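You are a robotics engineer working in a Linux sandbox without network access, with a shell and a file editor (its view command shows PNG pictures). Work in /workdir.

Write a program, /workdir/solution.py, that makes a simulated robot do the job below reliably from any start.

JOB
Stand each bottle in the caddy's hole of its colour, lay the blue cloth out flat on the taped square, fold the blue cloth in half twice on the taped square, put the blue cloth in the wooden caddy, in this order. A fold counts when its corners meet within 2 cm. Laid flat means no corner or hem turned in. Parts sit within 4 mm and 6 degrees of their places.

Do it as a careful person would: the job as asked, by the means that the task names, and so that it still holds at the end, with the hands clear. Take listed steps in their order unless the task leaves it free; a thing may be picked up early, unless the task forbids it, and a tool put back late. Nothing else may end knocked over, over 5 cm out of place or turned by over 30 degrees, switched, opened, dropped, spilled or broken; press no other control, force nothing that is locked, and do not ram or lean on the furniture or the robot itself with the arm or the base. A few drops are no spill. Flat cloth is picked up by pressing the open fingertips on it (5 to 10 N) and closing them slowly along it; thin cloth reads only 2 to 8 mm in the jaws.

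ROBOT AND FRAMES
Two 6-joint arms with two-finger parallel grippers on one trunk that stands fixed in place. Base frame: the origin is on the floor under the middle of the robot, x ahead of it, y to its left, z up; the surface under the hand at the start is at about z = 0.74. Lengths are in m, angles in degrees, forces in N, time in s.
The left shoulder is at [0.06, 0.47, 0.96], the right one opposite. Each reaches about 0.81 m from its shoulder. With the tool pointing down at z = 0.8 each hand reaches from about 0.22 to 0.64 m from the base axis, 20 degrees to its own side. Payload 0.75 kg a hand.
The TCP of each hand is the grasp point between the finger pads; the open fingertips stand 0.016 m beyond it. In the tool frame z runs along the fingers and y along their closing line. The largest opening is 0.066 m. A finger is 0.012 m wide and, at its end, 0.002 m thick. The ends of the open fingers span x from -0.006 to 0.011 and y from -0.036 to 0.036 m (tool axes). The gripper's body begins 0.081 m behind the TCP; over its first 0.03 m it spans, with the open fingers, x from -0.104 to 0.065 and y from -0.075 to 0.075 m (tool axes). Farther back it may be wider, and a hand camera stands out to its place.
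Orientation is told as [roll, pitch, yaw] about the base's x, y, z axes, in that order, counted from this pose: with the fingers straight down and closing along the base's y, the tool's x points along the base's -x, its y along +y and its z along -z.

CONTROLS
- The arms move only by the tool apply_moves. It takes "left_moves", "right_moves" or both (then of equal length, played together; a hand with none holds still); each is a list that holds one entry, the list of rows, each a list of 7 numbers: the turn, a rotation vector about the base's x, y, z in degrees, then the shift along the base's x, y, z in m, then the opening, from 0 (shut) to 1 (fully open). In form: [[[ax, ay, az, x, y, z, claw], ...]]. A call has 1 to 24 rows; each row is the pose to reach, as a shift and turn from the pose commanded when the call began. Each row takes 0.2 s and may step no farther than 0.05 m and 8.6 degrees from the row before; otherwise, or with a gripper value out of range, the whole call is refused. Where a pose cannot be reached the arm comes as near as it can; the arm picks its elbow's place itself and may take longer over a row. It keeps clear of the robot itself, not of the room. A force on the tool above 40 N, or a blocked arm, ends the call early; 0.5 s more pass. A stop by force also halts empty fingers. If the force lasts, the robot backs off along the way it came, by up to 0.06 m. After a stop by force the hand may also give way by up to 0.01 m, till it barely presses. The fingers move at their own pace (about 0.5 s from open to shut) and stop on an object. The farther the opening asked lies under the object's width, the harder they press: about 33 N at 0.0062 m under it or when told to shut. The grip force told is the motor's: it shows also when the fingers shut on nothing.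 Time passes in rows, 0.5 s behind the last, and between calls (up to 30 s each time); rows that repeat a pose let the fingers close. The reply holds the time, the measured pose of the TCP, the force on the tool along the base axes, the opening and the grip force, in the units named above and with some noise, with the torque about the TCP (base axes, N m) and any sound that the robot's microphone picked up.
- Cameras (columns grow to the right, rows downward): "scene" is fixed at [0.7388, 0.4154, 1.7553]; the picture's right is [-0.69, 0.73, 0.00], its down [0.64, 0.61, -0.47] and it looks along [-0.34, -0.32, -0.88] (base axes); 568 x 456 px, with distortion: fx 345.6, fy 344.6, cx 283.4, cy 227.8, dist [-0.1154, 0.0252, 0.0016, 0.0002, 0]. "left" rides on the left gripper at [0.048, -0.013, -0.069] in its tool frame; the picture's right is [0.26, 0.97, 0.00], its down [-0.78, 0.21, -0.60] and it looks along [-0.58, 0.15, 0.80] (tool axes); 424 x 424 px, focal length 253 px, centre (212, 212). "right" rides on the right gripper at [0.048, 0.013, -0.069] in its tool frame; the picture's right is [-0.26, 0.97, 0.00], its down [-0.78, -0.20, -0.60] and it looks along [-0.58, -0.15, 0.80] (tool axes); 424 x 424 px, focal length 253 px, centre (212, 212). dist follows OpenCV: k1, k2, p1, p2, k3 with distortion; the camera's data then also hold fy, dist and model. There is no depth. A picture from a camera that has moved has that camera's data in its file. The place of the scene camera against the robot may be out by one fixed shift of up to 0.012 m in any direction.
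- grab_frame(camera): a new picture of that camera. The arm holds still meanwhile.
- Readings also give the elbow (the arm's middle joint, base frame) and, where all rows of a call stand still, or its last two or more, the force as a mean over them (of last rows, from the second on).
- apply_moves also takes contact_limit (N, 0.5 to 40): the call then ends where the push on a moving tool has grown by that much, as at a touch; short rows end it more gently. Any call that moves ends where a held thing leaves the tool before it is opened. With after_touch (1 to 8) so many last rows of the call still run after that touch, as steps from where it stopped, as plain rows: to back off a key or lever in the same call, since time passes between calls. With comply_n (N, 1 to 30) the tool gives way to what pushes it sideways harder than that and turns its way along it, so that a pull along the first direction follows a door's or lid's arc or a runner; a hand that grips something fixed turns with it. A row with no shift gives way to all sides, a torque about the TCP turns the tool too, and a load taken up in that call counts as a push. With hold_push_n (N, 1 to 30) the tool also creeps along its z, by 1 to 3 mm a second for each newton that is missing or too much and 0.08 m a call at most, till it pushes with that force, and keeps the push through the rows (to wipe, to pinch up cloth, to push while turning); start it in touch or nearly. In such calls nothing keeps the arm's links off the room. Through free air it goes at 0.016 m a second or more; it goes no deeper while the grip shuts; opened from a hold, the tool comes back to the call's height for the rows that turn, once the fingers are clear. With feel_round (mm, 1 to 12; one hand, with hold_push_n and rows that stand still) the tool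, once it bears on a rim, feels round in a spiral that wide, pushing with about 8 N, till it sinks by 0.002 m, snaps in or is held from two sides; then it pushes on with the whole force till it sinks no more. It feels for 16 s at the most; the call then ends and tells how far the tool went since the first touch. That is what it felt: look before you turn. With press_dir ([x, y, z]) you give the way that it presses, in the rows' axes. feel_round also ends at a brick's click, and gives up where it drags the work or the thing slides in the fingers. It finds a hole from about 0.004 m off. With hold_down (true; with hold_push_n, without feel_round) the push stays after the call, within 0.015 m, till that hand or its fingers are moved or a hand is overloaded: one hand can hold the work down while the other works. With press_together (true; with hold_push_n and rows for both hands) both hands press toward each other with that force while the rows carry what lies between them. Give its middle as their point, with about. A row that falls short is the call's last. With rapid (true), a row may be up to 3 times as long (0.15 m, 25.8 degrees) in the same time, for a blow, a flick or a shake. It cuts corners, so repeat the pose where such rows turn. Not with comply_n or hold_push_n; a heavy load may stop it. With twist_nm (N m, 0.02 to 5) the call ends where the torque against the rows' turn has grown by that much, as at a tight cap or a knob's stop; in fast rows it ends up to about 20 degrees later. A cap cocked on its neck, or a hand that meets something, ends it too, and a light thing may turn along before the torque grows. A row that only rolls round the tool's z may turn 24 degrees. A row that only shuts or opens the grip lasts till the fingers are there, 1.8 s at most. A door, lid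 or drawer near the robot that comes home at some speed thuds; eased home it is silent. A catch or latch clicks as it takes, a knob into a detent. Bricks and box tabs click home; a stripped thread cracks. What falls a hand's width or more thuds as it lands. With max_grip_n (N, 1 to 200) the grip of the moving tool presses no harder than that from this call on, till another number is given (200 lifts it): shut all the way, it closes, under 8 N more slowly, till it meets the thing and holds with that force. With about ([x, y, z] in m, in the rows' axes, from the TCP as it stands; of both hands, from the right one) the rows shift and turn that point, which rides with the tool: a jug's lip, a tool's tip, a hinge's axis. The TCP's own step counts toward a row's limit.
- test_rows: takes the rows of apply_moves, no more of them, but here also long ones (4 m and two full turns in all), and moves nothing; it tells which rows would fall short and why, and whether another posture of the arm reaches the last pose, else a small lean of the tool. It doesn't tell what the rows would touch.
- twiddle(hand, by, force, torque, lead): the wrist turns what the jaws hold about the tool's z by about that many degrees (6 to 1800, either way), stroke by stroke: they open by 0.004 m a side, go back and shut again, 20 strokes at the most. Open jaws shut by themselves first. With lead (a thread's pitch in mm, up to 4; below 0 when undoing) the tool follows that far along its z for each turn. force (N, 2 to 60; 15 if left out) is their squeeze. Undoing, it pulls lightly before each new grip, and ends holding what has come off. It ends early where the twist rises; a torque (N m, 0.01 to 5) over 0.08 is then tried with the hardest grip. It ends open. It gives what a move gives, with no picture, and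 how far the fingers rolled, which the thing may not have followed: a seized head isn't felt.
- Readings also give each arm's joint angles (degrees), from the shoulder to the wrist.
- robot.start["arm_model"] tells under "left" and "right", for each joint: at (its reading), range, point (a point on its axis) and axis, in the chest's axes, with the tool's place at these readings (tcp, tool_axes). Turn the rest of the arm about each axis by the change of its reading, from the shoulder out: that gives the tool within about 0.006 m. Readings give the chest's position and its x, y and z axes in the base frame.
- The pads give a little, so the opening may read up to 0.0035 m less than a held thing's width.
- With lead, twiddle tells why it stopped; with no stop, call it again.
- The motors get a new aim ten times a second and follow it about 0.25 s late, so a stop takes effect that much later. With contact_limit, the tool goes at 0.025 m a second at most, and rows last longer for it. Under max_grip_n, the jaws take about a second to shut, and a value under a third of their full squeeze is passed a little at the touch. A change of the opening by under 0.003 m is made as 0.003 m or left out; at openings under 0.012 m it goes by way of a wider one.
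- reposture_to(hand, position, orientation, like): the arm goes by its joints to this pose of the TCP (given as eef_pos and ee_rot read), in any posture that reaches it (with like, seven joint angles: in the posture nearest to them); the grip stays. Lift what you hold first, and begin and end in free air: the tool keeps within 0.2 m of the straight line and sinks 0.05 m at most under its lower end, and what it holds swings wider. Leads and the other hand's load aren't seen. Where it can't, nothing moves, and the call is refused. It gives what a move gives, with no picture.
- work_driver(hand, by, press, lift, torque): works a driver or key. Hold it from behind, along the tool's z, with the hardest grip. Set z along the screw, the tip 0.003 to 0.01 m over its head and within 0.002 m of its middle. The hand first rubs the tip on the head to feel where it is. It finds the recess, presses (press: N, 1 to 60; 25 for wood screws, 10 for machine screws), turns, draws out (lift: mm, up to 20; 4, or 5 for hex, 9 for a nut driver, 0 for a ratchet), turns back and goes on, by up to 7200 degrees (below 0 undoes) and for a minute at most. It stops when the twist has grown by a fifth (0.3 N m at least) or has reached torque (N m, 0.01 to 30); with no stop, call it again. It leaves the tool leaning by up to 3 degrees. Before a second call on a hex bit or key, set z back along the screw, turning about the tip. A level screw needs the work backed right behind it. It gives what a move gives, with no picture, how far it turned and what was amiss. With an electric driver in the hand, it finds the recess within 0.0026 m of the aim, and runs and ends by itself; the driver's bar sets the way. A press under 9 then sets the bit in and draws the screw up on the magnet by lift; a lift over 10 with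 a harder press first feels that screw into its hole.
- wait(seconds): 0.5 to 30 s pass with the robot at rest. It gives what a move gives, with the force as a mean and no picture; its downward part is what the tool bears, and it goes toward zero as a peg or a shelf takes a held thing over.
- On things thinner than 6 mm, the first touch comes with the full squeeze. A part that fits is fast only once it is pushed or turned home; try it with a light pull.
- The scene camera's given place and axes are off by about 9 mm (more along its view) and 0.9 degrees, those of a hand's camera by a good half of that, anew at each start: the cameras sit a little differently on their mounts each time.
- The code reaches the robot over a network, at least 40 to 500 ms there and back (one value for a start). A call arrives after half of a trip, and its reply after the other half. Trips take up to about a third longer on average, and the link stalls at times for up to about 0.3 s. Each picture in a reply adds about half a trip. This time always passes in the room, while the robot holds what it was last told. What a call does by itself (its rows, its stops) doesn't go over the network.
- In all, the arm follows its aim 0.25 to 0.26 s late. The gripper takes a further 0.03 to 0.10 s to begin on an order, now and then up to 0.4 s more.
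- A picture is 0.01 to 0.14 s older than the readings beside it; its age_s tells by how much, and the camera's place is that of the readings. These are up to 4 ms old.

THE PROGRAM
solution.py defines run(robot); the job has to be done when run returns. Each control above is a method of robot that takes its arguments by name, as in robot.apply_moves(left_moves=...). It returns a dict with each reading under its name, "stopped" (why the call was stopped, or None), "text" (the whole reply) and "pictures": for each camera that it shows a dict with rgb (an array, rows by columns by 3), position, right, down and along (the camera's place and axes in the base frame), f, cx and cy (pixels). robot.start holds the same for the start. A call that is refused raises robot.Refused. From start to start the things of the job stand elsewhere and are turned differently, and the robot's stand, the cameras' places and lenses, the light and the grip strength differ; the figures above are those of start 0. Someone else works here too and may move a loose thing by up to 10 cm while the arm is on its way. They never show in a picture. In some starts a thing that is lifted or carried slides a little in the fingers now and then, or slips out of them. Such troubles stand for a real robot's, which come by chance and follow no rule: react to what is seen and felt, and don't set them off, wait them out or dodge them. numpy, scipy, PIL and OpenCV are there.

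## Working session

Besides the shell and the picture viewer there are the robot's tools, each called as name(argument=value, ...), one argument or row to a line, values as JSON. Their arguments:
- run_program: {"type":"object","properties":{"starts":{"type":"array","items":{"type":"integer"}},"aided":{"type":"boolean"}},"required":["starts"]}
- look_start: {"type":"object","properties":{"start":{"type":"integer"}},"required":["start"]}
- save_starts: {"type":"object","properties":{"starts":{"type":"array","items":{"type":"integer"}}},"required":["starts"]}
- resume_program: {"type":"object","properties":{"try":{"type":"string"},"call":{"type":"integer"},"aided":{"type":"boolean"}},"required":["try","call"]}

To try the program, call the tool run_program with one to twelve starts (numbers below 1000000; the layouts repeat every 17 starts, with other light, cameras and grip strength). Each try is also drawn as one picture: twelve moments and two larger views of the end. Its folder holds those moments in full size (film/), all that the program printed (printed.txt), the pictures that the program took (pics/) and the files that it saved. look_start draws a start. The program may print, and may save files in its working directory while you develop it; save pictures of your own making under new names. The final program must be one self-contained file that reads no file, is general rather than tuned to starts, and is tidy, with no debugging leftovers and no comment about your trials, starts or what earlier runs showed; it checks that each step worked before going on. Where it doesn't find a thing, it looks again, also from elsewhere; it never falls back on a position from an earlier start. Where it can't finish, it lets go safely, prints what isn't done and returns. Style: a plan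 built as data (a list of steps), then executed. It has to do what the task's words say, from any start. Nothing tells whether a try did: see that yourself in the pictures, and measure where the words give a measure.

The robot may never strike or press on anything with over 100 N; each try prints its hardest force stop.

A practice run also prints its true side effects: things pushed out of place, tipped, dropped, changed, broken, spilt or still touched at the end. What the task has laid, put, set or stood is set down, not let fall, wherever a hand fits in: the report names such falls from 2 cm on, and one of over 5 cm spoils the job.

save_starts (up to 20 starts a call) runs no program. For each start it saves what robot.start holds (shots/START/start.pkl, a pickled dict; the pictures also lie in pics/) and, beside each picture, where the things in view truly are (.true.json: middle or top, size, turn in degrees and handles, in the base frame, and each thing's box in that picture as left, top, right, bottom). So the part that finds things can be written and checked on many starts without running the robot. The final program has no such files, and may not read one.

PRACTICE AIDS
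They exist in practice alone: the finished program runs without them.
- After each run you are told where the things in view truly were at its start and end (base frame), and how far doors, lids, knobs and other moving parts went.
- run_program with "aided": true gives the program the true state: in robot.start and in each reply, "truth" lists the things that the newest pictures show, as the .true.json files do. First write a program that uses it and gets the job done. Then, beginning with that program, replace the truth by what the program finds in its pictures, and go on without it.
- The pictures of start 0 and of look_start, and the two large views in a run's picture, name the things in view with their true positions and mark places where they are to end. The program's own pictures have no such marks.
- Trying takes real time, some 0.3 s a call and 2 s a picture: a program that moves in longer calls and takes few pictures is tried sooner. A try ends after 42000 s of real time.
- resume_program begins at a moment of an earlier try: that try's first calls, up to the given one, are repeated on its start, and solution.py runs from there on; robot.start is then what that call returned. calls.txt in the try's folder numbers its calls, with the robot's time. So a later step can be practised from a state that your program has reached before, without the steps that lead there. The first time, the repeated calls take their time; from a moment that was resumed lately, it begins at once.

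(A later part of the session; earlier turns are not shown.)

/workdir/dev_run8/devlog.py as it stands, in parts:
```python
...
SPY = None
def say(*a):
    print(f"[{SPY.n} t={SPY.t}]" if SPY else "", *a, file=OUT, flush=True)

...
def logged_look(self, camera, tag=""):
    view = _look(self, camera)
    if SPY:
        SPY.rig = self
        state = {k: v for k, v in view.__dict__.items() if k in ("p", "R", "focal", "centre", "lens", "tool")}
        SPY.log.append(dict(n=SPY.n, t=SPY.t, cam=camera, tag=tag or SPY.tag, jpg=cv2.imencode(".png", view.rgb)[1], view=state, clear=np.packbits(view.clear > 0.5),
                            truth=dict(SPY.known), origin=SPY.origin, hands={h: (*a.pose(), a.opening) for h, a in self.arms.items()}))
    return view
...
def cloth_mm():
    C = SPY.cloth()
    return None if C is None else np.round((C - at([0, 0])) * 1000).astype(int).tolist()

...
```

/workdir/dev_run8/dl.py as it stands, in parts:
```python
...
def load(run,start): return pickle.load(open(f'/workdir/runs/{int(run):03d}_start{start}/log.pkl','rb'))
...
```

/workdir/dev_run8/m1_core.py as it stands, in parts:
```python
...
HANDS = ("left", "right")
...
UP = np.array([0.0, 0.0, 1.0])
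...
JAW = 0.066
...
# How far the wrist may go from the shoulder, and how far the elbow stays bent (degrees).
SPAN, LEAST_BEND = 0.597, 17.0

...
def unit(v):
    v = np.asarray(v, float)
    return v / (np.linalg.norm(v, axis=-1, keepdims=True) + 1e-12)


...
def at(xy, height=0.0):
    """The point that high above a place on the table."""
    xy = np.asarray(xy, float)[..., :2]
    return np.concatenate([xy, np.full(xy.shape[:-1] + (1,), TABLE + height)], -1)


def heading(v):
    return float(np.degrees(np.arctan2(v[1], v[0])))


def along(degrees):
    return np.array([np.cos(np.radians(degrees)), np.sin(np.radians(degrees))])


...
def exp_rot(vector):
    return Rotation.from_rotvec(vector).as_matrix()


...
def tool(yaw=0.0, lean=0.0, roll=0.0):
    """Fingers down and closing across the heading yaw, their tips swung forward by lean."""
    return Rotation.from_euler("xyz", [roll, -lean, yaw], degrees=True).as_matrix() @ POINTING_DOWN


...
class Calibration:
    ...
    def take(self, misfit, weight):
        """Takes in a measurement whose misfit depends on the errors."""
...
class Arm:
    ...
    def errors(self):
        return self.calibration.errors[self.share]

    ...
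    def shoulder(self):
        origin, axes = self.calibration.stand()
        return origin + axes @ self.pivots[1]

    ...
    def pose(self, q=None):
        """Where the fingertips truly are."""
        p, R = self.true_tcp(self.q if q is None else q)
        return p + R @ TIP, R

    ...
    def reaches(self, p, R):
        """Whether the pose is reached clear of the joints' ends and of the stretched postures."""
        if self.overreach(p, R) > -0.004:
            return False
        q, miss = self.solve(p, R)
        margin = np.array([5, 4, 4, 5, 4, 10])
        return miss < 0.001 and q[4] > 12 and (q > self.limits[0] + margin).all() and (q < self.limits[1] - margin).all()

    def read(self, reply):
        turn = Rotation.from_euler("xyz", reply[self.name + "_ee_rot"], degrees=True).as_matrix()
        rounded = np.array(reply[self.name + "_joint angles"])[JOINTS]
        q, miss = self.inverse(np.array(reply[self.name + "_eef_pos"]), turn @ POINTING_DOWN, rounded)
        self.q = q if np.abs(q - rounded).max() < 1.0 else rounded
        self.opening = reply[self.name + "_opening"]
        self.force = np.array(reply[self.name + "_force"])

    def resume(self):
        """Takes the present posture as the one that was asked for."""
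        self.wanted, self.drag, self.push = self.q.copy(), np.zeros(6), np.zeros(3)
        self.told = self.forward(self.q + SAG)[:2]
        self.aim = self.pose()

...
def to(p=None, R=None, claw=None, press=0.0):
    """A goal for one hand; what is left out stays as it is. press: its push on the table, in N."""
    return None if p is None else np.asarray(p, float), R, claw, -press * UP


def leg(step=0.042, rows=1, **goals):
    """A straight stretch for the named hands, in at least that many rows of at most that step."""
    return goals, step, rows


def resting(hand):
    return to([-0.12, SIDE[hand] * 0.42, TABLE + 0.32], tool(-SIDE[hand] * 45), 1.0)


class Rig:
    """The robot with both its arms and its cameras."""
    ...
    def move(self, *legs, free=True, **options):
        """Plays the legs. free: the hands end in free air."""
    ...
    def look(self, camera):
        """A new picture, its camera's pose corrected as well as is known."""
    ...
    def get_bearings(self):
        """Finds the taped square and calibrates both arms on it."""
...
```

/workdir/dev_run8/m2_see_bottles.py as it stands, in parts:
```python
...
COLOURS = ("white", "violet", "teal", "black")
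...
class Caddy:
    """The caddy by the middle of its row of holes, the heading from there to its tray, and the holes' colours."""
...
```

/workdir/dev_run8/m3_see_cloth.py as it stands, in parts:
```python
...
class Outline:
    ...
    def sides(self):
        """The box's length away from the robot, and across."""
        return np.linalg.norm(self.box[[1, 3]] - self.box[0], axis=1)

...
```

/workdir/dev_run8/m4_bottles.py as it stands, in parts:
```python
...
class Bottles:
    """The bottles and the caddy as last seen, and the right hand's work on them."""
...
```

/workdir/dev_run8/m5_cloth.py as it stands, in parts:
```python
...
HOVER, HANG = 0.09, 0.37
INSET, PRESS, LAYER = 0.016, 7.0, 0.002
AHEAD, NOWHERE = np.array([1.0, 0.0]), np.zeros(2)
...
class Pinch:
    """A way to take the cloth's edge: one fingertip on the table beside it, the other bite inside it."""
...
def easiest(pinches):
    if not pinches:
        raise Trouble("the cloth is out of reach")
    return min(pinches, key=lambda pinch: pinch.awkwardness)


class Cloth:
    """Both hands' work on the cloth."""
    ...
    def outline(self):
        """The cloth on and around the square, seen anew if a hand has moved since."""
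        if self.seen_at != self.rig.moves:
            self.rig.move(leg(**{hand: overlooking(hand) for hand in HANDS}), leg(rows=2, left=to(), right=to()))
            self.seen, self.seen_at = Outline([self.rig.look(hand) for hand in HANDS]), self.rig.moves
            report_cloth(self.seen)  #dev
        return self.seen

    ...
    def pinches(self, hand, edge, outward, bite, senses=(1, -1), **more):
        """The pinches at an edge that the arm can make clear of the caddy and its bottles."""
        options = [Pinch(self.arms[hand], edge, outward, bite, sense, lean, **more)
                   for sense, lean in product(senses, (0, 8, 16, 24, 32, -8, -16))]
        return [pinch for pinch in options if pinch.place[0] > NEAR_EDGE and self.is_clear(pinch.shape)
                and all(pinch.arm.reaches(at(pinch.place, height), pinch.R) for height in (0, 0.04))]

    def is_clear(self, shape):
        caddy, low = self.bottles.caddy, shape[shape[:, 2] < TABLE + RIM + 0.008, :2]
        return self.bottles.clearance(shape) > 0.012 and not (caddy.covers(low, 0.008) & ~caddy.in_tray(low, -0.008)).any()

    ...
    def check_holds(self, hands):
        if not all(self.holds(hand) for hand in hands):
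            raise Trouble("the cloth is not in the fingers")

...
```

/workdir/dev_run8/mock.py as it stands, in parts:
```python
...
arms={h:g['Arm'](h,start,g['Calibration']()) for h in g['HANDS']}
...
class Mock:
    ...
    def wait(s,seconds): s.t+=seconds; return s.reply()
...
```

```bash
cd /workdir; cat dev/m4_bottles.py; grep -n "class Caddy" -A48 dev/m2_see_bottles.py; cat dev/build.py; grep -v "settle" runs/008_start19/out.txt | sed -e 's/ t=[0-9.]*//; s/, /,/g; s/array//g' | cut -c1-220 | sed -n 3,32p
```

```text
# ---------------------------------------------------------------- handling the bottles

GRIP_HEIGHT, OVER_BOTTLES, CARRY = 0.046, 0.14, RIM + 0.014
BOTTLE_GRIP, WIDE_OF_BOTTLE = 12.0, 0.054
BOTTLE_BALLS = np.array([(0.018, 0.018), (0.038, 0.018), (0.058, 0.018), (0.08, 0.012), (0.103, 0.007)])
# Where the right hand goes to look over its side of the table: place, height and heading.
LOOKOUTS = (((-0.14, -0.32), 0.31, 25), ((-0.12, -0.52), 0.28, 60), ((-0.1, -0.2), 0.28, -30),
            ((0.0, -0.42), 0.3, 0), ((-0.1, -0.62), 0.3, 0), ((-0.05, -0.05), 0.3, 60))


class Bottles:
    """The bottles and the caddy as last seen, and the right hand's work on them."""

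    def __init__(self, rig):
        self.rig, self.arm = rig, rig.arms["right"]
        self.caddy, self.loose, self.stood, self.doubted = None, {}, set(), {}
        # The bottle in the hand: its colour, and its foot and axis in the hand's frame.
        self.colour, self.hold = None, None

    def places(self, but=None):
        places = {**self.loose, **{colour: self.caddy.hole(colour) for colour in self.stood}}
        return np.array([place for colour, place in places.items() if colour != but]).reshape(-1, 2)

    def clearance(self, points, but=None):
        """How far points in space stay from the bottles."""
        return min((float((cdist(points, at(place) + BOTTLE_BALLS[:, :1] * UP) - BOTTLE_BALLS[:, 1]).min())
                    for place in self.places(but)), default=1.0)

    def all_stand(self):
        """Looks from more and more places till the caddy and every bottle are found; gives whether all are in it."""
        views = []
        for place, height, yaw in LOOKOUTS:
            self.rig.move(leg(right=to(at(place, height), tool(yaw), 1.0)), leg(right=to()))
            views.append(self.rig.look("right"))
            if len(views) > 1 and self.understand(views):
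                return not self.loose
        raise Trouble("the caddy or a bottle is not to be seen")

    def understand(self, views):
        caddy = find_caddy(views, (-0.02, -0.36), 0.25)
        if caddy is None:
            say("no caddy")  #dev
            return False
        self.caddy = caddy
        self.stood = {colour for colour in COLOURS if stands_in_hole(views, caddy, colour)}
        self.loose = find_bottles(views, (-0.04, -0.38), 0.32, set(COLOURS) - self.stood, caddy)
        report_bottles(self)  #dev
        return len(self.stood) + len(self.loose) == len(COLOURS)

    def best_yaw(self, place, floor, colour, liked):
        """The heading with which hand and camera keep best clear of the other bottles."""
        def merit(yaw):
            p, R = at(place, floor + GRIP_HEIGHT), tool(yaw)
            sight = np.linspace(p + R @ (self.arm.mount[0] - TIP), at(place - 0.025 * along(yaw), RIM), 6)
            room = self.clearance(np.vstack([hand_shape(p, R, WIDE_OF_BOTTLE), sight]), colour)
            return min(room, 0.016) - 2e-5 * abs(yaw - liked)

        return max(self.arm.facing(place) + np.arange(-150, 151, 10), key=merit)

    def close_in(self, colour):
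        """Goes over a bottle and makes sure that it has not been moved meanwhile."""
        place = self.loose[colour]
        yaw = self.best_yaw(place, 0.0, colour, self.arm.facing(place) + 40)
        self.rig.move(leg(right=to(at(place, OVER_BOTTLES), tool(yaw), 1.0)), leg(right=to()))
        foot, _, score = bottle_near(self.rig.look("right"), place, self.places(colour))
        say("close", colour, round(yaw), np.round((foot[:2] - place) * 1000, 1), round(score, 2), "true", truth_of(colour, foot[:2]))  #dev
        if score > 0.3 and dist(foot[:2], place) < 0.007:
            self.loose[colour] = (place + foot[:2]) / 2
        elif colour not in self.doubted or dist(self.doubted[colour], place) > 0.005:
            self.doubted[colour] = place
            raise Trouble(f"the {colour} bottle may have been moved")

    def holds(self):
        return self.hold is not None and abs(self.arm.opening - 2 * BOTTLE_RADIUS) < 0.005

    def held_pose(self, pose=None):
        """The foot and the axis of the held bottle."""
        p, R = pose or self.arm.pose()
        return p + R @ self.hold[0], R @ self.hold[1]

    def look_at_hold(self):
        """Sees how the bottle now sits in the fingers; gives the picture."""
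        if not self.holds():
            raise Trouble("the bottle is not in the hand")
        view = self.rig.look("right")
        p, R = view.tool
        fits = [fit_bottle([view], *self.held_pose(view.tool), R.T * [[slide], [0.001], [slide]], R.T[:2] * [[tilt], [0.02]])
                for slide, tilt in ((0.0025, 0.04), (0.007, 0.14))]
        foot, axis, score = fits[int(fits[1][2] > fits[0][2] + 0.05)]
        say("  hold", np.round((foot - self.held_pose(view.tool)[0]) * 1000, 1), np.round(np.degrees(axis[:2]), 1), [round(f[2], 2) for f in fits], "foot", np.round((foot - at([0, 0])) * 1000, 1), "true", truth_of(self.colour, foot[:2]))  #dev
        if score > 0.35:
            self.hold = (foot - p) @ R, axis @ R
        return view

    def grasp(self, colour):
        """Takes hold of a standing bottle and lifts it off the table."""
        place = self.loose[colour]
        self.rig.move(leg(0.02, right=to(at(place, OVER_BOTTLES - 0.015), claw=WIDE_OF_BOTTLE / JAW)),
                      leg(0.025, right=to(at(place, GRIP_HEIGHT))))
        self.rig.settle(["right"])
        self.rig.move(leg(right=to(claw=0.0)), leg(rows=4, right=to()), max_grip_n=BOTTLE_GRIP)
        p, R = self.arm.pose()
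        self.colour, self.hold = colour, ((at(place) - p) @ R * [1, 0, 1], unit(UP @ R * [1, 0, 1]))
        if self.holds():
            self.rig.move(leg(0.008, right=to(self.arm.aim[0] + 0.024 * UP)))
        self.look_at_hold()

    def let_go(self):
        self.hold, p = None, self.arm.aim[0]
        self.rig.move(leg(rows=2, right=to(claw=WIDE_OF_BOTTLE / JAW)), leg(rows=2, right=to()),
                      leg(0.03, right=to(at(p, max(OVER_BOTTLES, p[2] - TABLE)))))

    def carrying(self, place, height, yaw):
        """The hand's goal that has the held bottle upright with its foot that high over a place."""
        foot, axis = self.hold
        R = tool(yaw) @ exp_rot(np.cross(axis, -UP))
        return to(at(place, height) - R @ foot, R)

    def way(self, start, end):
        """Places to pass on a low way that keeps clear of the other bottles, or None."""
        others = self.places(self.colour)

        def cost(via):
            track = np.vstack([np.linspace(start, via, 20), np.linspace(via, end, 20)])
            room = cdist(track, others).min() if len(others) else 1.0
            return dist(start, via) + dist(via, end) + 30 * max(0.0, 0.054 - room), room

        vias = [via for via in grid((start + end) / 2, 0.2, 0.02) if via[0] > -SQUARE_HALF[0] - 0.015]
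        via = min(vias, key=cost)
        return [via, end] if cost(via)[1] > 2 * BOTTLE_RADIUS + 0.008 else None

    def carry(self, end, yaw):
        """Carries the held bottle as low as the way allows."""
        start, first_yaw = self.held_pose()[0][:2], self.arm.yaw_of(*self.arm.aim)
        way = self.way(start, end)
        height, way = (CARRY, way) if way else (BOTTLE_HEIGHT + 0.02, [end])
        shares = np.cumsum(np.linalg.norm(np.diff([start, *way], axis=0), axis=1) + 1e-6)
        yaws = first_yaw + (yaw - first_yaw) * shares / shares[-1]
        self.rig.move(leg(0.012, right=self.carrying(start, height, first_yaw)), leg(right=to()),
                      *(leg(0.018, right=self.carrying(place, height, y)) for place, y in zip(way, yaws)),
                      leg(right=to()), leg(0.01, rows=2, right=self.carrying(end, RIM + 0.007, yaw)))

    def insert(self, hole, yaw):
        """Brings the held bottle right over the hole under it, and lowers it to the hole's floor."""
        rig = self.rig
        for attempt in range(10):
            view = self.look_at_hold()
            found, score = climb(lambda near: ring_score([view], near, 0.001, 0.4), hole, (0.002, 0.0006, 0.0002))
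            if score < 0.22:
                raise Trouble("the hole is not under the bottle")
            hole, miss = found, self.held_pose(view.tool)[0] - at(found, RIM + 0.005)
            say("  ring", round(float(score), 2), "miss", np.round(miss * 1000, 1))  #dev
            if np.hypot(*miss[:2]) < 0.0011 + 0.0002 * attempt and miss[2] > -0.005:
                rig.move(leg(0.004, right=to(self.arm.aim[0] - (0.013 + miss[2]) * UP)), free=False)
                show(rig, "entered", "right")  #dev
                if self.held_pose()[0][2] < TABLE + RIM - 0.004:
                    rig.move(leg(0.007, right=to(self.arm.aim[0] - (RIM - 0.008 - CADDY_FLOOR) * UP)), free=False)
                    self.look_at_hold()
                    if self.held_pose()[0][2] < TABLE + CADDY_FLOOR + 0.007:
                        return
                rig.move(leg(0.008, right=self.carrying(hole, RIM + 0.005, yaw)))
            rig.come_anew(right=self.carrying(hole, RIM + 0.005, yaw))
        raise Trouble(f"the {self.colour} bottle does not go into its hole")

    def stand_next(self):
        colour = max(self.loose, key=lambda name: self.caddy.hole(name)[1])
        self.close_in(colour)
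        self.grasp(colour)
        hole = self.caddy.hole(colour)
        yaw = self.best_yaw(hole, CADDY_FLOOR, colour, 90)
        self.carry(hole, yaw)
        self.insert(hole, yaw)
        self.let_go()

    def set_free(self):
        """Stands a held bottle back where it was taken, and lifts the open hand clear."""
        if self.holds():
            place = self.loose[self.colour]
            yaw = self.best_yaw(place, 0.0, self.colour, self.arm.facing(place) + 40)
            self.carry(place, yaw)
            self.look_at_hold()
            self.rig.move(leg(0.008, right=self.carrying(place, -0.001, yaw)), free=False)
        self.let_go()
212:class Caddy:
213-    """The caddy by the middle of its row of holes, the heading from there to its tray, and the holes' colours."""
214-
215-    def __init__(self, middle, yaw, colours=None):
216-        self.middle, self.yaw, self.colours = middle, yaw, colours
217-        self.row = (np.arange(4)[:, None] - 1.5) * HOLE_PITCH * along(yaw + 90)
218-        self.holes = middle + self.row
219-        self.tray = middle + TRAY_OFFSET * along(yaw)
220-
221-    def hole(self, colour):
222-        return self.holes[self.colours.index(colour)]
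223-
224-    def local(self, places):
225-        """Places told from the middle of the row of holes, along and across the caddy."""
226-        return (places - self.middle) @ np.array([along(self.yaw), along(self.yaw + 90)]).T
227-
228-    def covers(self, places, margin=0.0):
229-        return (np.abs(self.local(places) - [CADDY_OFFSET, 0]) < CADDY_HALF + margin).all(-1)
230-
231-    def in_tray(self, places, margin=0.0):
232-        return (np.abs(self.local(places) - [TRAY_OFFSET, 0]) < TRAY_HALF + margin).all(-1)
233-
234-    def woodenness(self, views):
235-        """How much more of the caddy's ground plan looks like wood than of the table around it."""
236-        places = grid(self.middle + CADDY_OFFSET * along(self.yaw), CADDY_HALF + 0.04, 0.01)
237-        inside, wood, seen = self.covers(places), 0, 0
238-        for view in views:
239-            shades = view.sample(np.dstack([view.log - view.grey, view.clear]), at(places, RIM))
240-            seen = seen + (shades[:, 3] > 0.99)
241-            wood = wood + (shades[:, 3] > 0.99) * (shades[:, 0] - shades[:, 2] > 0.25)
242-        return wood[inside].sum() / (seen[inside].sum() + 1) - wood[~inside].sum() / (seen[~inside].sum() + 1)
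243-
244-    def score(self, views, middles=None, gap=0.002, full=0.2):
245-        middles = self.middle[None] if middles is None else middles
246-        return np.sort(ring_score(views, middles[:, None] + self.row, gap, full), 1)[:, 1:].mean(1)
247-
248-    def refined(self, views, steps=(0.0012, 0.0003), turns=(-0.6, -0.3, 0, 0.3, 0.6)):
249-        fits = []
250-        for yaw in self.yaw + np.array(turns):
251-            turned = Caddy(self.middle, yaw)
252-            fits.append((*climb(lambda near: turned.score(views, near, 0.001, 0.6), self.middle, steps), yaw))
253-        middle, _, yaw = max(fits, key=lambda fit: fit[1])
254-        return Caddy(middle, yaw, self.colours)
255-
256-    def read_colours(self, views):
257-        shades = np.zeros((4, 3))
258-        for k, hole in enumerate(self.holes):
259-            ring = np.concatenate([view.sample(np.dstack([view.log - view.grey - 0.3, view.clear]),
260-                                               at(hole + (RING_RADIUS - 0.0025) * COMPASS, RIM)) for view in views])
import sys,glob,os,shutil
os.chdir('/workdir/dev')
parts=sorted(glob.glob('m[0-9]_*.py'))
if sys.argv[1:] and sys.argv[1]!='final': parts+=['devlog.py']+sys.argv[1:]
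src='\n\n'.join(open(p).read().rstrip('\n')+'\n' for p in parts)
if sys.argv[1:]==['final']: src=''.join(l for l in src.splitlines(True) if not l.rstrip().endswith('#dev'))
compile(src,'solution.py','exec')
open('../solution.py','w').write(src); print(parts,len(src.split('\n')),'lines')
[13] DONE find the taped square
[17]   in hole white 0.56 [0.28 0.9  0.81 1.35]
[17]   rated [(0.83,'white',[-0.159,-0.343]),(0.8,'violet',[-0.159,-0.251]),(0.78,'teal',[-0.171,-0.408]),(0.75,'black',[-0.102,-0.505]),(0.29,'white',[0.215,-0.174])]
[17] BOTTLES caddy [-0.0667 -0.3489] 0.0 btvw true [-0.0675 -0.35    0.756 ] stood {} loose {'white': ([0.1,1.1],0.0,0),'violet': ([0.8,0.8],0.0,0),'teal': ([0.1,1.6],0.0,0),'black': ([0.9,1.5],0.0,0)}
[19] close white 31 [ 0.5 -0.5] 0.51 true ([0.6,0.6],0.0,0)
[23]   hold [-0.4 -0.6 -0.9] [-0.3 -0.3] [0.64,0.64] foot [-156.2 -343.1   26.4] true ([-0.2,0.9],0.028,1)
[25]   hold [ 0.3 -0.1 -0.1] [-0.   0.7] [0.57,0.58] foot [ -66.3 -269.2   36.9] true ([0.7,-0.2],0.038,0)
[25]   ring 0.35 miss [ 0.2 -3.3 -0.1]
[27]   hold [-0.1  0.1  0.1] [-0.3 -0.2] [0.63,0.63] foot [ -64.  -267.8   36.6] true ([1.0,1.2],0.038,1)
[27]   ring 0.35 miss [ 2.3 -2.1 -0.4]
[29]   hold [ 0.  -0.1  0. ] [0.3 0.2] [0.63,0.63] foot [ -64.8 -268.    35.9] true ([0.2,1.0],0.037,0)
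[29]   ring 0.36 miss [ 1.5 -2.3 -1.1]
[31]   hold [-0. -0. -0.] [-0.2  0.1] [0.62,0.62] foot [ -64.8 -266.3   37.6] true ([1.2,0.7],0.039,0)
[31]   ring 0.36 miss [ 1.7 -0.6  0.6]
[33]   hold [-0.  -0.  -0.1] [0.2 0.3] [0.62,0.62] foot [ -64.9 -268.2   36.3] true ([1.1,0.8],0.038,0)
[33]   ring 0.36 miss [ 1.6 -2.7 -0.7]
[35]   hold [-0.   0.1  0.1] [ 0.2 -0.1] [0.62,0.62] foot [ -65.9 -267.6   36.6] true ([1.1,1.4],0.038,0)
[35]   ring 0.35 miss [ 0.4 -1.7 -0.4]
[36] entered right p [-0.0667 -0.2655  0.8093] miss mm [0.2 1.  0.3] deg 1.0 F [0.4 1.7 3.1] op 0.0326
[38]   hold [0.  0.9 0.1] [-0.1 -0.3] [0.55,0.54] foot [ -64.6 -265.6    5.8] true ([1.4,1.4],0.007,0)
[43]   in hole white 0.77 [0.07 0.64 0.65 0.87]
[43]   rated [(0.81,'violet',[-0.159,-0.251]),(0.8,'teal',[-0.171,-0.409]),(0.7,'black',[-0.102,-0.505]),(0.53,'white',[-0.153,-0.174]),(0.28,'white',[0.215,-0.174])]
[43] BOTTLES caddy [-0.0664 -0.3489] 0.0 btvw true [-0.0675 -0.35    0.756 ] stood {'white': ([-0.4,1.7],0.005,0)} loose {'violet': ([0.8,0.8],0.0,0),'teal': ([0.1,1.2],0.0,0),'black': ([0.5,1.5],0.0,0)}
[45] close violet 85 [0.1 0.4] 0.63 true ([0.9,1.2],0.0,0)
[49]   hold [ 0.6  1.4 -0.9] [-0.2  0. ] [0.65,0.65] foot [-156.5 -251.5   24.1] true ([1.5,0.5],0.026,0)
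[51]   hold [-0.2 -0.8 -0.6] [0.5 0.7] [0.69,0.69] foot [ -67.  -323.5   38.2] true ([1.0,0.5],0.039,0)
[51]   ring 0.43 miss [-0.8 -2.3  1.2]
[53]   hold [0.  0.4 0.1] [-0.2 -0.1] [0.7,0.7] foot [ -64.3 -322.7   37.4] true ([1.7,1.3],0.039,1)
[53]   ring 0.43 miss [ 1.7 -1.9  0.4]
[55]   hold [-0.1  0.3  0.3] [-0.2 -0.2] [0.7,0.7] foot [ -63.8 -322.8   37.2] true ([1.2,1.2],0.038,0)
```

```bash
cd /workdir; awk '{n=substr($1,2)+0; if(n>=64&&n<=95)print}' runs/008_start19/out.txt | grep -v "settle\|in hole" | sed -e 's/, /,/g; s/array//g' | cut -c1-220 | head -24; python3 - <<'E'
import pickle,numpy as np
np.set_printoptions(suppress=True,linewidth=200,precision=3)
for s in (13,17,19):
    d=pickle.load(open(f'/workdir/runs/008_start{s}/calls.pkl','rb'))
    for n,(name,k,r) in enumerate(d['calls'],1):
        if r.get('stopped') and n<130:
            for m in range(n-4,n+2):
                name,k,r2=d['calls'][m-1]
                if 'right_eef_pos' in r2: print(s,m,r2['t'],np.array(r2['right_eef_pos'])-[.432,0,.756],r2['right_opening'],r2['right_grip_force'],len(k.get('right_moves',[[]])[0]),(r2['stopped'] or '')[:20],[l for l in r2['text'].split('\n') if 'sound' in l or 'thud' in l])
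E
```

```text
[64 t=82.9] entered right p [-0.0667 -0.3222  0.8087] miss mm [-0.1  0.2 -0.5] deg 0.3 F [1.2 0.5 3.5] op 0.0326
[66 t=84.2]   hold [0.4 1.7 0.3] [-0.7 -1.5] [0.66,0.66] foot [ -63.9 -320.8    4.4] true ([2.1,3.2],0.005,1)
[71 t=92.5]   rated [(0.78,'teal',[-0.171,-0.409]),(0.69,'black',[-0.103,-0.506]),(0.47,'white',[-0.153,-0.179]),(0.25,'white',[0.21,-0.172])]
[71 t=92.5] BOTTLES caddy [-0.0667 -0.3489] 0.3 btvw true [-0.0675 -0.35    0.756 ] stood {'white': ([-1.1,1.7],0.005,0),'violet': ([-0.8,2.0],0.005,0)} loose {'teal': ([0.1,1.2],0.0,0),'black': ([0.1,1.1],0.0,0)}
[73 t=96.2] close teal 57 [-0.2 -0.4] 0.72 true ([-0.1,0.8],0.0,0)
[77 t=101.8]   hold [ 7.7 19.   5.3] [ -9.7 -17.9] [0.41,0.64] foot [-160.4 -390.8   34.6] true ([6.6,19.2],0.009,0)
[78 t=106.5] STOPPED stopped in row 12 (right hand): the held thing left the tool; the commanded pose is now the measured one
[78 t=106.5]     ['heard: thud','stopped in row 12 (right hand): the held thing left the tool; the commanded pose is now the measured one']
[78 t=106.5] MISHAP stand each bottle in its hole stopped in row 12 (right hand): the held thing left the tool; the commanded pose is now the measured one
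[83 t=113.5]   rated [(0.67,'black',[-0.103,-0.506]),(0.48,'white',[-0.153,-0.173]),(0.29,'white',[0.214,-0.174])]
[83 t=113.5] BOTTLES caddy [-0.0483 -0.3496] 4.6 btvw true [-0.0495 -0.345   0.756 ] stood {'white': ([-0.0,1.6],0.005,0),'violet': ([-0.6,2.1],0.005,0)} loose {'black': ([-0.3,0.5],0.0,0)}
[85 t=119.4]   rated [(0.67,'black',[-0.103,-0.506]),(0.52,'white',[-0.156,-0.172]),(0.29,'white',[0.214,-0.174])]
[85 t=119.4] BOTTLES caddy [-0.0483 -0.3499] 4.9 btvw true [-0.0495 -0.345   0.756 ] stood {'white': ([-0.5,1.3],0.005,0),'violet': ([-0.7,1.8],0.005,0)} loose {'black': ([-0.3,0.5],0.0,0)}
[87 t=124.3]   rated [(0.67,'black',[-0.103,-0.506]),(0.54,'white',[0.062,-0.173]),(0.52,'white',[-0.156,-0.172]),(0.29,'white',[0.214,-0.174])]
[87 t=124.3] BOTTLES caddy [-0.0489 -0.3496] 4.6 btvw true [-0.0495 -0.345   0.756 ] stood {'white': ([-0.6,1.6],0.005,0),'violet': ([-1.2,2.1],0.005,0)} loose {'black': ([-0.3,0.5],0.0,0)}
[89 t=129.7]   rated [(0.7,'black',[-0.103,-0.506]),(0.52,'white',[-0.156,-0.172]),(0.29,'white',[0.214,-0.174])]
[89 t=129.7] BOTTLES caddy [-0.0489 -0.3493] 4.3 btvw true [-0.0495 -0.345   0.756 ] stood {'white': ([-0.2,2.0],0.005,0),'violet': ([-1.0,2.4],0.005,0)} loose {'black': ([0.1,1.1],0.0,0)}
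[91 t=138.1]   rated [(0.7,'black',[-0.103,-0.506]),(0.52,'white',[-0.156,-0.172]),(0.28,'white',[0.212,-0.173])]
[91 t=138.1] BOTTLES caddy [-0.0489 -0.3493] 4.3 btvw true [-0.0495 -0.345   0.756 ] stood {'white': ([-0.2,2.0],0.005,0),'violet': ([-1.0,2.4],0.005,0)} loose {'black': ([0.1,1.1],0.0,0)}
[91 t=138.1] MISHAP stand each bottle in its hole the caddy or a bottle is not to be seen
13 66 114.9 [-0.142 -0.486  0.048] 0.0529 0.0 4  []
13 67 116.8 [-0.146 -0.484  0.047] 0.0321 16.4 5  []
13 68 118.6 [-0.141 -0.484  0.073] 0.0321 15.7 4  []
13 70 122.6 [-0.125 -0.461  0.096] 0.0 26.2 14 stopped in row 5 (ri []
13 71 125.2 [-0.124 -0.459  0.139] 0.054 0.0 6  []
17 40 53.9 [-0.149 -0.232  0.048] 0.0555 0.0 5  []
17 41 55.8 [-0.149 -0.232  0.045] 0.0326 10.2 5  []
17 42 57.8 [-0.149 -0.229  0.072] 0.0323 10.1 4  []
17 44 61.1 [-0.149 -0.231  0.113] 0.0 0.3 17 stopped in row 6 (ri []
17 45 63.2 [-0.15  -0.23   0.139] 0.0541 0.1 5  []
19 74 98.2 [-0.168 -0.41   0.049] 0.0536 0.1 5  []
19 75 99.9 [-0.17  -0.41   0.046] 0.0335 3.2 5  []
19 76 101.8 [-0.166 -0.41   0.075] 0.0324 9.8 4  []
19 78 106.5 [-0.061 -0.381  0.085] 0.0027 0.1 13 stopped in row 12 (r ['heard: thud']
19 79 108.8 [-0.063 -0.381  0.138] 0.054 0.0 6  []
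```

View /workdir/runs/008_start19/film.png

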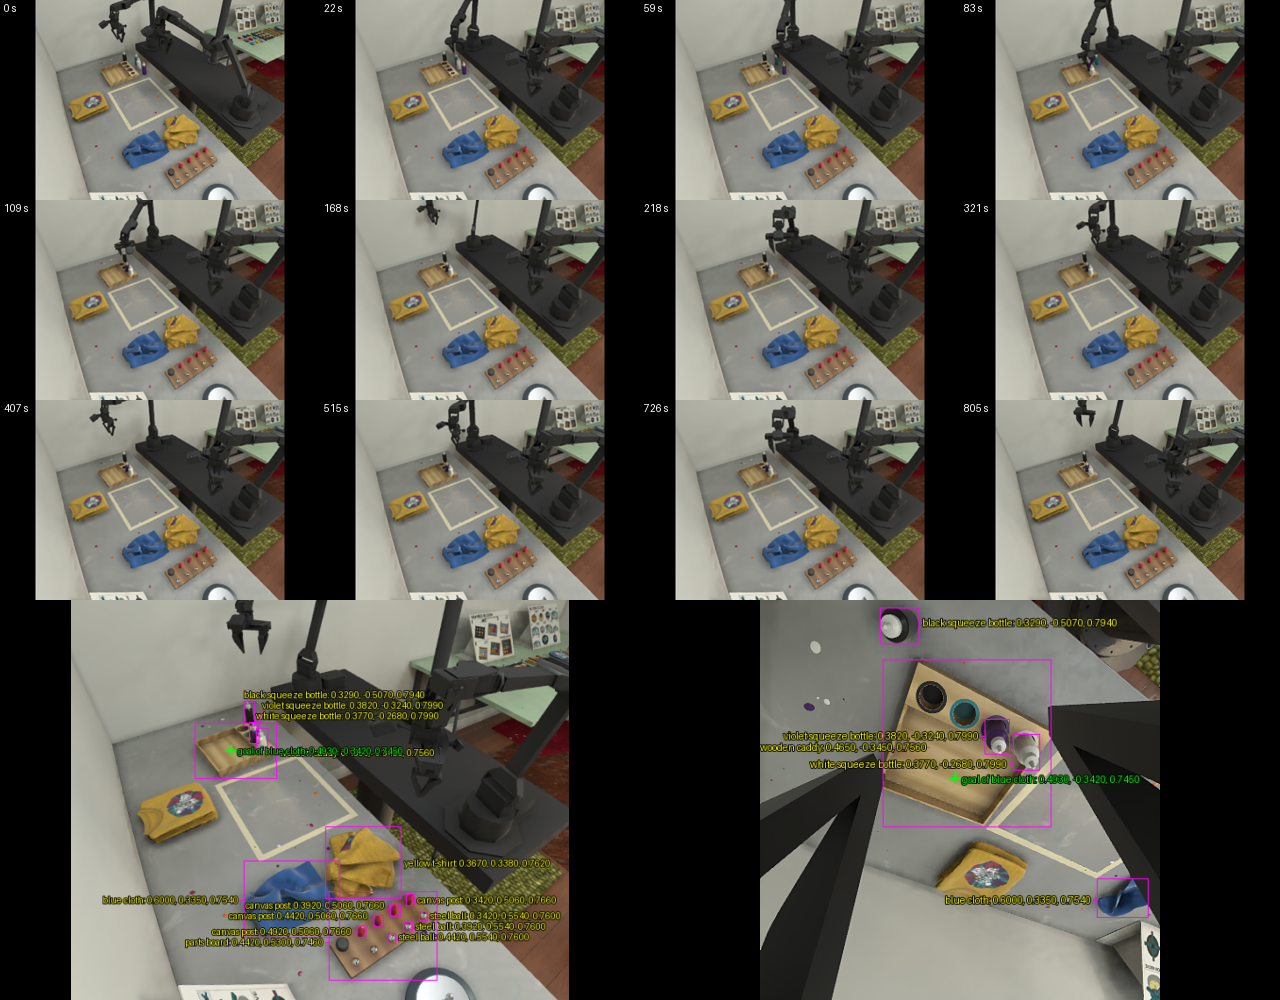

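```bash
cd /workdir
cd dev; python3 - <<'E'
import re
s=open('m1_core.py').read()
s=s.replace("SPAN, LEAST_BEND = 0.597, 17.0","SPAN, LEAST_BEND = 0.586, 30.0")
s=s.replace("return origin + axes @ self.pivots[1]","return origin + axes @ (self.pivots[1] + self.errors[6:9])")
open('m1_core.py','w').write(s)
s=open('devlog.py').read()
s=s.replace("hands={h: (*a.pose(), a.opening) for h, a in self.arms.items()}))","hands={h: (*a.pose(), a.opening) for h, a in self.arms.items()},\n                            cal=(self.calibration.errors, self.calibration.evidence, self.calibration.information.astype(np.float64), self.calibration.rough_stand)))")
s+='''
def resumed(robot, folder, call):
    """A rig and its parts as they were at that call of an earlier try."""
    old = pickle.load(open(f"/workdir/runs/{folder}/calls.pkl", "rb"))
    log = [e for e in pickle.load(open(f"/workdir/runs/{folder}/log.pkl", "rb")) if e["n"] <= call]
    robot.start = old["start"]
    robot.known, robot.origin = dict(log[-1]["truth"]), log[-1]["origin"]
    rig = Rig(robot)
    cache = f"/workdir/tmp/cal_{folder}.pkl"
    cal = log[-1].get("cal") or (pickle.load(open(cache, "rb")) if os.path.exists(cache) else None)
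    c = rig.calibration
    rig.square_found = True
    if cal:
        c.errors, c.evidence, c.information, c.rough_stand = cal
    else:
        c.rough_stand = np.r_[-robot.origin[:2], 0]
    reply = robot.wait(seconds=0.5)
    for arm in rig.arms.values():
        arm.read(reply); arm.resume(); arm.claw = min(1.0, arm.opening / JAW)
        if cal: arm.mount_known, arm.calibrations = True, 3
    if not cal:
        rig.get_bearings()
        pickle.dump((c.errors, c.evidence, c.information, c.rough_stand), open(cache, "wb"))
    bottles = Bottles(rig)
    bottles.caddy = Caddy((np.array(robot.known["wooden caddy"]["centre"]) - robot.origin)[:2] - [0.0825, 0], 0.0, ["black", "teal", "violet", "white"])
    bottles.stood = set(COLOURS)
    return rig, bottles, Cloth(rig, bottles)

def spread_of(C=None):
    C = SPY.cloth() if C is None else C
    D = cdist(C, C) * 1000
    return np.round(D[np.triu_indices(4, 1)]).astype(int).tolist()
'''
open('devlog.py','w').write(s)
E
cat > r1.py <<'E'
def ridge(self, hand, place, way, width, senses=(1, -1), layers=1, leans=(0, 8, 16, 24, -8, -16)):
    out = []
    for sense, lean in product(senses, leans):
        p = Pinch(self.arms[hand], place, way, width / 2, sense, lean, layers)
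        p.opening, p.R = width, tool(p.yaw, lean)
        if self.is_clear(p.shape) and all(p.arm.reaches(at(p.place, h), p.R) for h in (0, 0.04)):
            out.append(p)
    return out

def tilted(R, way, degrees):
    return exp_rot(np.cross(UP, [*way, 0]) * np.radians(degrees)) @ R

def lay_down(self, pinches, way, end, length, floor=0.0, tilt=28, drag=0.03, via=None, gap=0.014, taut=0.004):
    """end: where the middle of the grips ends"""
    rig, hands = self.rig, [p.hand for p in pinches]
    middle = np.mean([p.grip for p in pinches], 0)
    across = along(heading(way) + 90)
    turn = heading(way) - heading(sum(p.outward for p in pinches))
    def station(place, height, share):
        return {p.hand: to(at(place + ((p.grip - middle) @ along(heading(p.outward) + 90)) * (1 + (taut / 0.24)) * across, floor + height), tilted(tool(p.yaw + turn, p.lean), way, tilt * share)) for p in pinches}
    start = end - (length + drag) * way
    high = length + 0.02
    rig.move(leg(0.02, **station(middle, 0.6 * length, 0)), leg(0.02, **station(middle, high, 0)), *(via or []), leg(0.02, **station(start, high, 0)), leg(rows=3, **station(start, high, 0)))
    rig.look("scene", "hang"); rig.look(hands[0], "hangr"); say("   hang", cloth_mm(), spread_of())
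    self.check_holds(hands)
    rig.move(leg(0.012, **station(start + 0.25 * (end - start), 0.85 * length, 0.2)), leg(0.015, **station(start + 0.75 * (end - start), 0.3 * length, 0.8)), leg(0.01, **station(end, 0.006 + LAYER * pinches[0].layers, 1)), free=False)
    rig.look(hands[0], "set"); say("   set", cloth_mm(), spread_of())
    out = unit(np.r_[way * np.sin(np.radians(tilt)), np.cos(np.radians(tilt))])
    P = {h: self.arms[h].aim[0] + gap / 2 * np.sin(np.radians(tilt)) * UP for h in hands}
    rig.move(leg(rows=2, **{h: to(P[h], claw=gap / JAW) for h in hands}), leg(**{h: to() for h in hands}), leg(0.01, **{h: to(P[h] + 0.03 * out + 0.01 * np.r_[way, 0]) for h in hands}), leg(0.03, **{h: to(P[h] + 0.04 * out + 0.07 * UP, claw=1.0) for h in hands}), free=False)
    [rig.look(h, "off") for h in hands]; say("   off", cloth_mm(), spread_of())

def fold1(self, width=0.034, inset=0.02):
    o = self.outline(); nr, fr, fl, nl = o.box
    way, across = unit(nr + nl - fr - fl), unit(nl + fl - nr - fr)
    pl = [p for p in ridge(self, "left", (nl + fl) / 2 - inset * across, way, width, [-1], leans=(16,))][0]
    pr = [p for p in ridge(self, "right", (nr + fr) / 2 + inset * across, way, width, [1], leans=(16,))][0]
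    say("FOLD 1", pl.yaw, pr.yaw, pl.place, pr.place)
    self.rig.move(leg(**{p.hand: to(at(p.place, HOVER), p.R, 1.0) for p in (pl, pr)}), leg(left=to(), right=to()))
    [self.rig.look(h, "hover") for h in HANDS]
    self.take(pl, pr, look=False)
    say("   up", cloth_mm())
    lay_down(self, [pl, pr], -AHEAD, np.array([-0.05, 0]), o.sides[0] / 2 - width / 2)

def fold2(self, width=0.04, share=0.5):
    o = self.outline(); nr, fr, fl, nl = o.box
    way = unit(nr + fr - nl - fl)
    p = easiest(ridge(self, "right", (nr + nl) / 2 * (1 - share) + (fr + fl) / 2 * share, way, width, [-1], 2))
    say("FOLD 2", p.yaw, p.lean, p.place)
    self.rig.move(leg(right=to(at(p.place, HOVER), p.R, 1.0), left=resting("left")), leg(right=to()))
    self.rig.look("right", "hover")
    self.take(p, look=False)
    say("   up", cloth_mm())
    lay_down(self, [p], np.array([0, -1.0]), np.array([0.0, -0.06]), o.sides[1] / 2 - width / 2)
E
cat > r1a.py <<'E'
@harness
def run(robot):
    rig, bottles, cloth = resumed(robot, "008_start12", 176)
    fold1(cloth)
    cloth.outline(); say(spread_of())
    fold2(cloth)
    cloth.outline(); say(spread_of())
E
python3 build.py r1.py r1a.py; sed -n 170,178p ../runs/008_start12/calls.txt | cut -c1-100; cat mock.py | head -40
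```

```text
['m1_core.py', 'm2_see_bottles.py', 'm3_see_cloth.py', 'm4_bottles.py', 'm5_cloth.py', 'm6_plan.py', 'devlog.py', 'r1.py', 'r1a.py'] 2027 lines
170 239.0 s apply_moves
171 239.1 s grab_frame
172 239.2 s grab_frame
173 241.9 s apply_moves
174 244.7 s apply_moves
175 244.7 s grab_frame
176 244.9 s grab_frame
177 247.7 s apply_moves
178 247.8 s grab_frame
"""dry run of solution.py on a kinematic stand-in with drawn pictures: catches exceptions, refused rows and unreachable poses"""
import sys,pickle,os,inspect
import numpy as np, cv2
os.chdir('/workdir/tmp')
g={}; exec(compile(open('/workdir/solution.py').read(),'solution.py','exec'),g)
from scipy.spatial.transform import Rotation as Ro
start=pickle.load(open('/workdir/runs/006_start0/calls.pkl','rb'))['start']
arms={h:g['Arm'](h,start,g['Calibration']()) for h in g['HANDS']}
O=np.array([0.432,0]); at=g['at']; CIRC=g['COMPASS']
COL=dict(white=(200,200,200),violet=(90,40,130),teal=(20,140,140),black=(30,30,30))
s=0.1345
SHAPES=dict(heap=[(.12,.25),(.22,.24),(.25,.36),(.13,.38)],mid=[(-.06,-.05),(.05,-.07),(.09,.06),(-.03,.08)],kite=[(.11,.17),(-.1,.0),(-.125,-.08),(-.04,-.1)],
  fold=[(.1,.156),(-.125,.016),(.015,-.21),(.1,-.156)],skew=[(-.15,-.12),(.11,-.16),(.15,.1),(-.11,.14)],flat=[(-s-.01,-s),(s-.01,-s),(s-.01,s),(-s-.01,s)],half=[(-s-.01,-s),(-.01,-s),(-.01,s),(-s-.01,s)],quarter=[(-s-.01,-s),(-.01,-s),(-.01,0),(-s-.01,0)],
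  curl=[(-s-.01,-s+.025),(-s+.015,-s),(s-.01,-s),(s-.01,s),(-s-.01,s)],tray=[(-.02,-.415),(.11,-.415),(.11,-.285),(-.02,-.285)])
class Mock:
    class Refused(Exception): pass
    def __init__(s):
        s.start=start; s.t=0; s.cmd={h:a.told for h,a in arms.items()}; s.claw={h:1 for h in arms}; s.k=0; s.held=None; s.shape='heap'; s.low=dict.fromkeys(arms,0); s.f=dict.fromkeys(arms,0)
        s.b={x['name'].split()[0]:np.r_[np.array(x['centre'][:2])-O,0] for x in start['truth'] if 'bottle' in x['name']}
    def tips(s,h): p,R=arms[h].forward(arms[h].q)[:2]; return p+R@g['TIP']-[*O,0.74]
    def reply(s,text=''):
        r=dict(t=round(s.t,1),stopped=None,text=text)
        for h,a in arms.items():
            p,R=a.forward(a.q)[:2]
            r.update({h+'_eef_pos':p,h+'_ee_rot':Ro.from_matrix(R@g['POINTING_DOWN']).as_euler('xyz',degrees=True),h+'_joint angles':np.insert(a.q,2,0),h+'_opening':max(0.033 if s.held and h=='right' else 0.002,s.claw[h]*0.066),h+'_force':[0,0,s.f[h]],h+'_grip_force':0})
        return r
    def apply_moves(s,**k):
        text=''; stack=[f.function for f in inspect.stack(0)]
        for h,a in arms.items():
            if h+'_moves' not in k: continue
            rows=np.array(k[h+'_moves'][0]); assert len(rows)<=24; p0,R0=s.cmd[h]; p1,R1=p0,R0; n=len(rows)
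            for row in rows:
                p,R=p0+row[3:6],g['exp_rot'](np.radians(row[:3]))@R0
                f=3 if k.get('rapid') else 1
                assert g['dist'](p,p1)<=0.05*f and g['turn_between'](R,R1)<=8.6*f; p1,R1=p,R
                last=a.q; q,m=a.inverse(p,R,a.q+g['SAG']+g['FRICTION']*np.sign(0)); q=q-g['SAG']; FR=np.array([.2,1.0,.55,.15,.3,.25]); a.q=np.clip(a.q,q-FR,q+FR)
                if m>0.003: text=f'{h} out of reach {p} {q.round()}'
                if np.abs(a.q-last).max()>30*f: text=f'{h} jump {last.round()} {q.round()}'
                z=s.tips(h)[2]; s.f[h]=0
                if z<0:
```

resume_program(
  try="008_start12",
  call=176,
  aided=true,
)

```text
start 12: the program ran to its end; ended at 317 s after 59 calls; force stops 0; side effects: none; picture: runs/009_start12/film.png
truly, at the start (base frame, m): white squeeze bottle middle [0.323, -0.564, 0.794], turned -179.0 degrees; violet squeeze bottle middle [0.273, -0.246, 0.794], turned -94.0 degrees; teal squeeze bottle middle [0.274, -0.399, 0.794], turned -169.0 degrees; black squeeze bottle middle [0.286, -0.313, 0.794], turned 179.0 degrees; blue cloth middle [0.593, 0.301, 0.752], its own corners [[0.635, 0.321, 0.741], [0.625, 0.212, 0.741], [0.561, 0.204, 0.746], [0.503, 0.41, 0.741]], 47% lying open; taped square top [0.432, 0.0, 0.74], turned -90.0 degrees; wooden caddy top [0.475, -0.35, 0.745], turned -90.0 degrees; wooden caddy middle [0.447, -0.35, 0.756], turned -90.0 degrees; yellow t-shirt middle [0.367, 0.338, 0.762], its own corners (two of the hem, then the upper outer ends) [[0.344, 0.389, 0.743], [0.373, 0.334, 0.742], [0.305, 0.306, 0.741], [0.482, 0.382, 0.741]], the middle of its top edge [0.402, 0.293, 0.742], 22% lying open; folded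 yellow t-shirt middle [0.755, -0.113, 0.771], turned -89.0 degrees; folded yellow t-shirt middle [0.753, -0.11, 0.75], turned -91.0 degrees
truly, at the end (base frame, m): white squeeze bottle middle [0.363, -0.266, 0.799], turned -106.0 degrees; violet squeeze bottle middle [0.363, -0.323, 0.799], turned -64.0 degrees; teal squeeze bottle middle [0.364, -0.379, 0.799], turned -140.0 degrees; black squeeze bottle middle [0.364, -0.434, 0.799], turned -178.0 degrees; blue cloth middle [0.424, 0.007, 0.754], its own corners [[0.397, 0.005, 0.741], [0.428, 0.111, 0.741], [0.452, 0.051, 0.754], [0.439, 0.029, 0.741]], 30% lying open; taped square top [0.432, 0.0, 0.74], turned -90.0 degrees; wooden caddy top [0.475, -0.35, 0.745], turned -90.0 degrees; yellow t-shirt middle [0.367, 0.338, 0.762], its own corners (two of the hem, then the upper outer ends) [[0.344, 0.389, 0.743], [0.373, 0.334, 0.742], [0.305, 0.306, 0.741], [0.482, 0.382, 0.741]], the middle of its top edge [0.402, 0.293, 0.742], 22% lying open; wooden caddy middle [0.447, -0.35, 0.756], turned -90.0 degrees; canvas post middle [0.342, 0.506, 0.766], turned 180.0 degrees; canvas post middle [0.392, 0.506, 0.766], turned 180.0 degrees
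```

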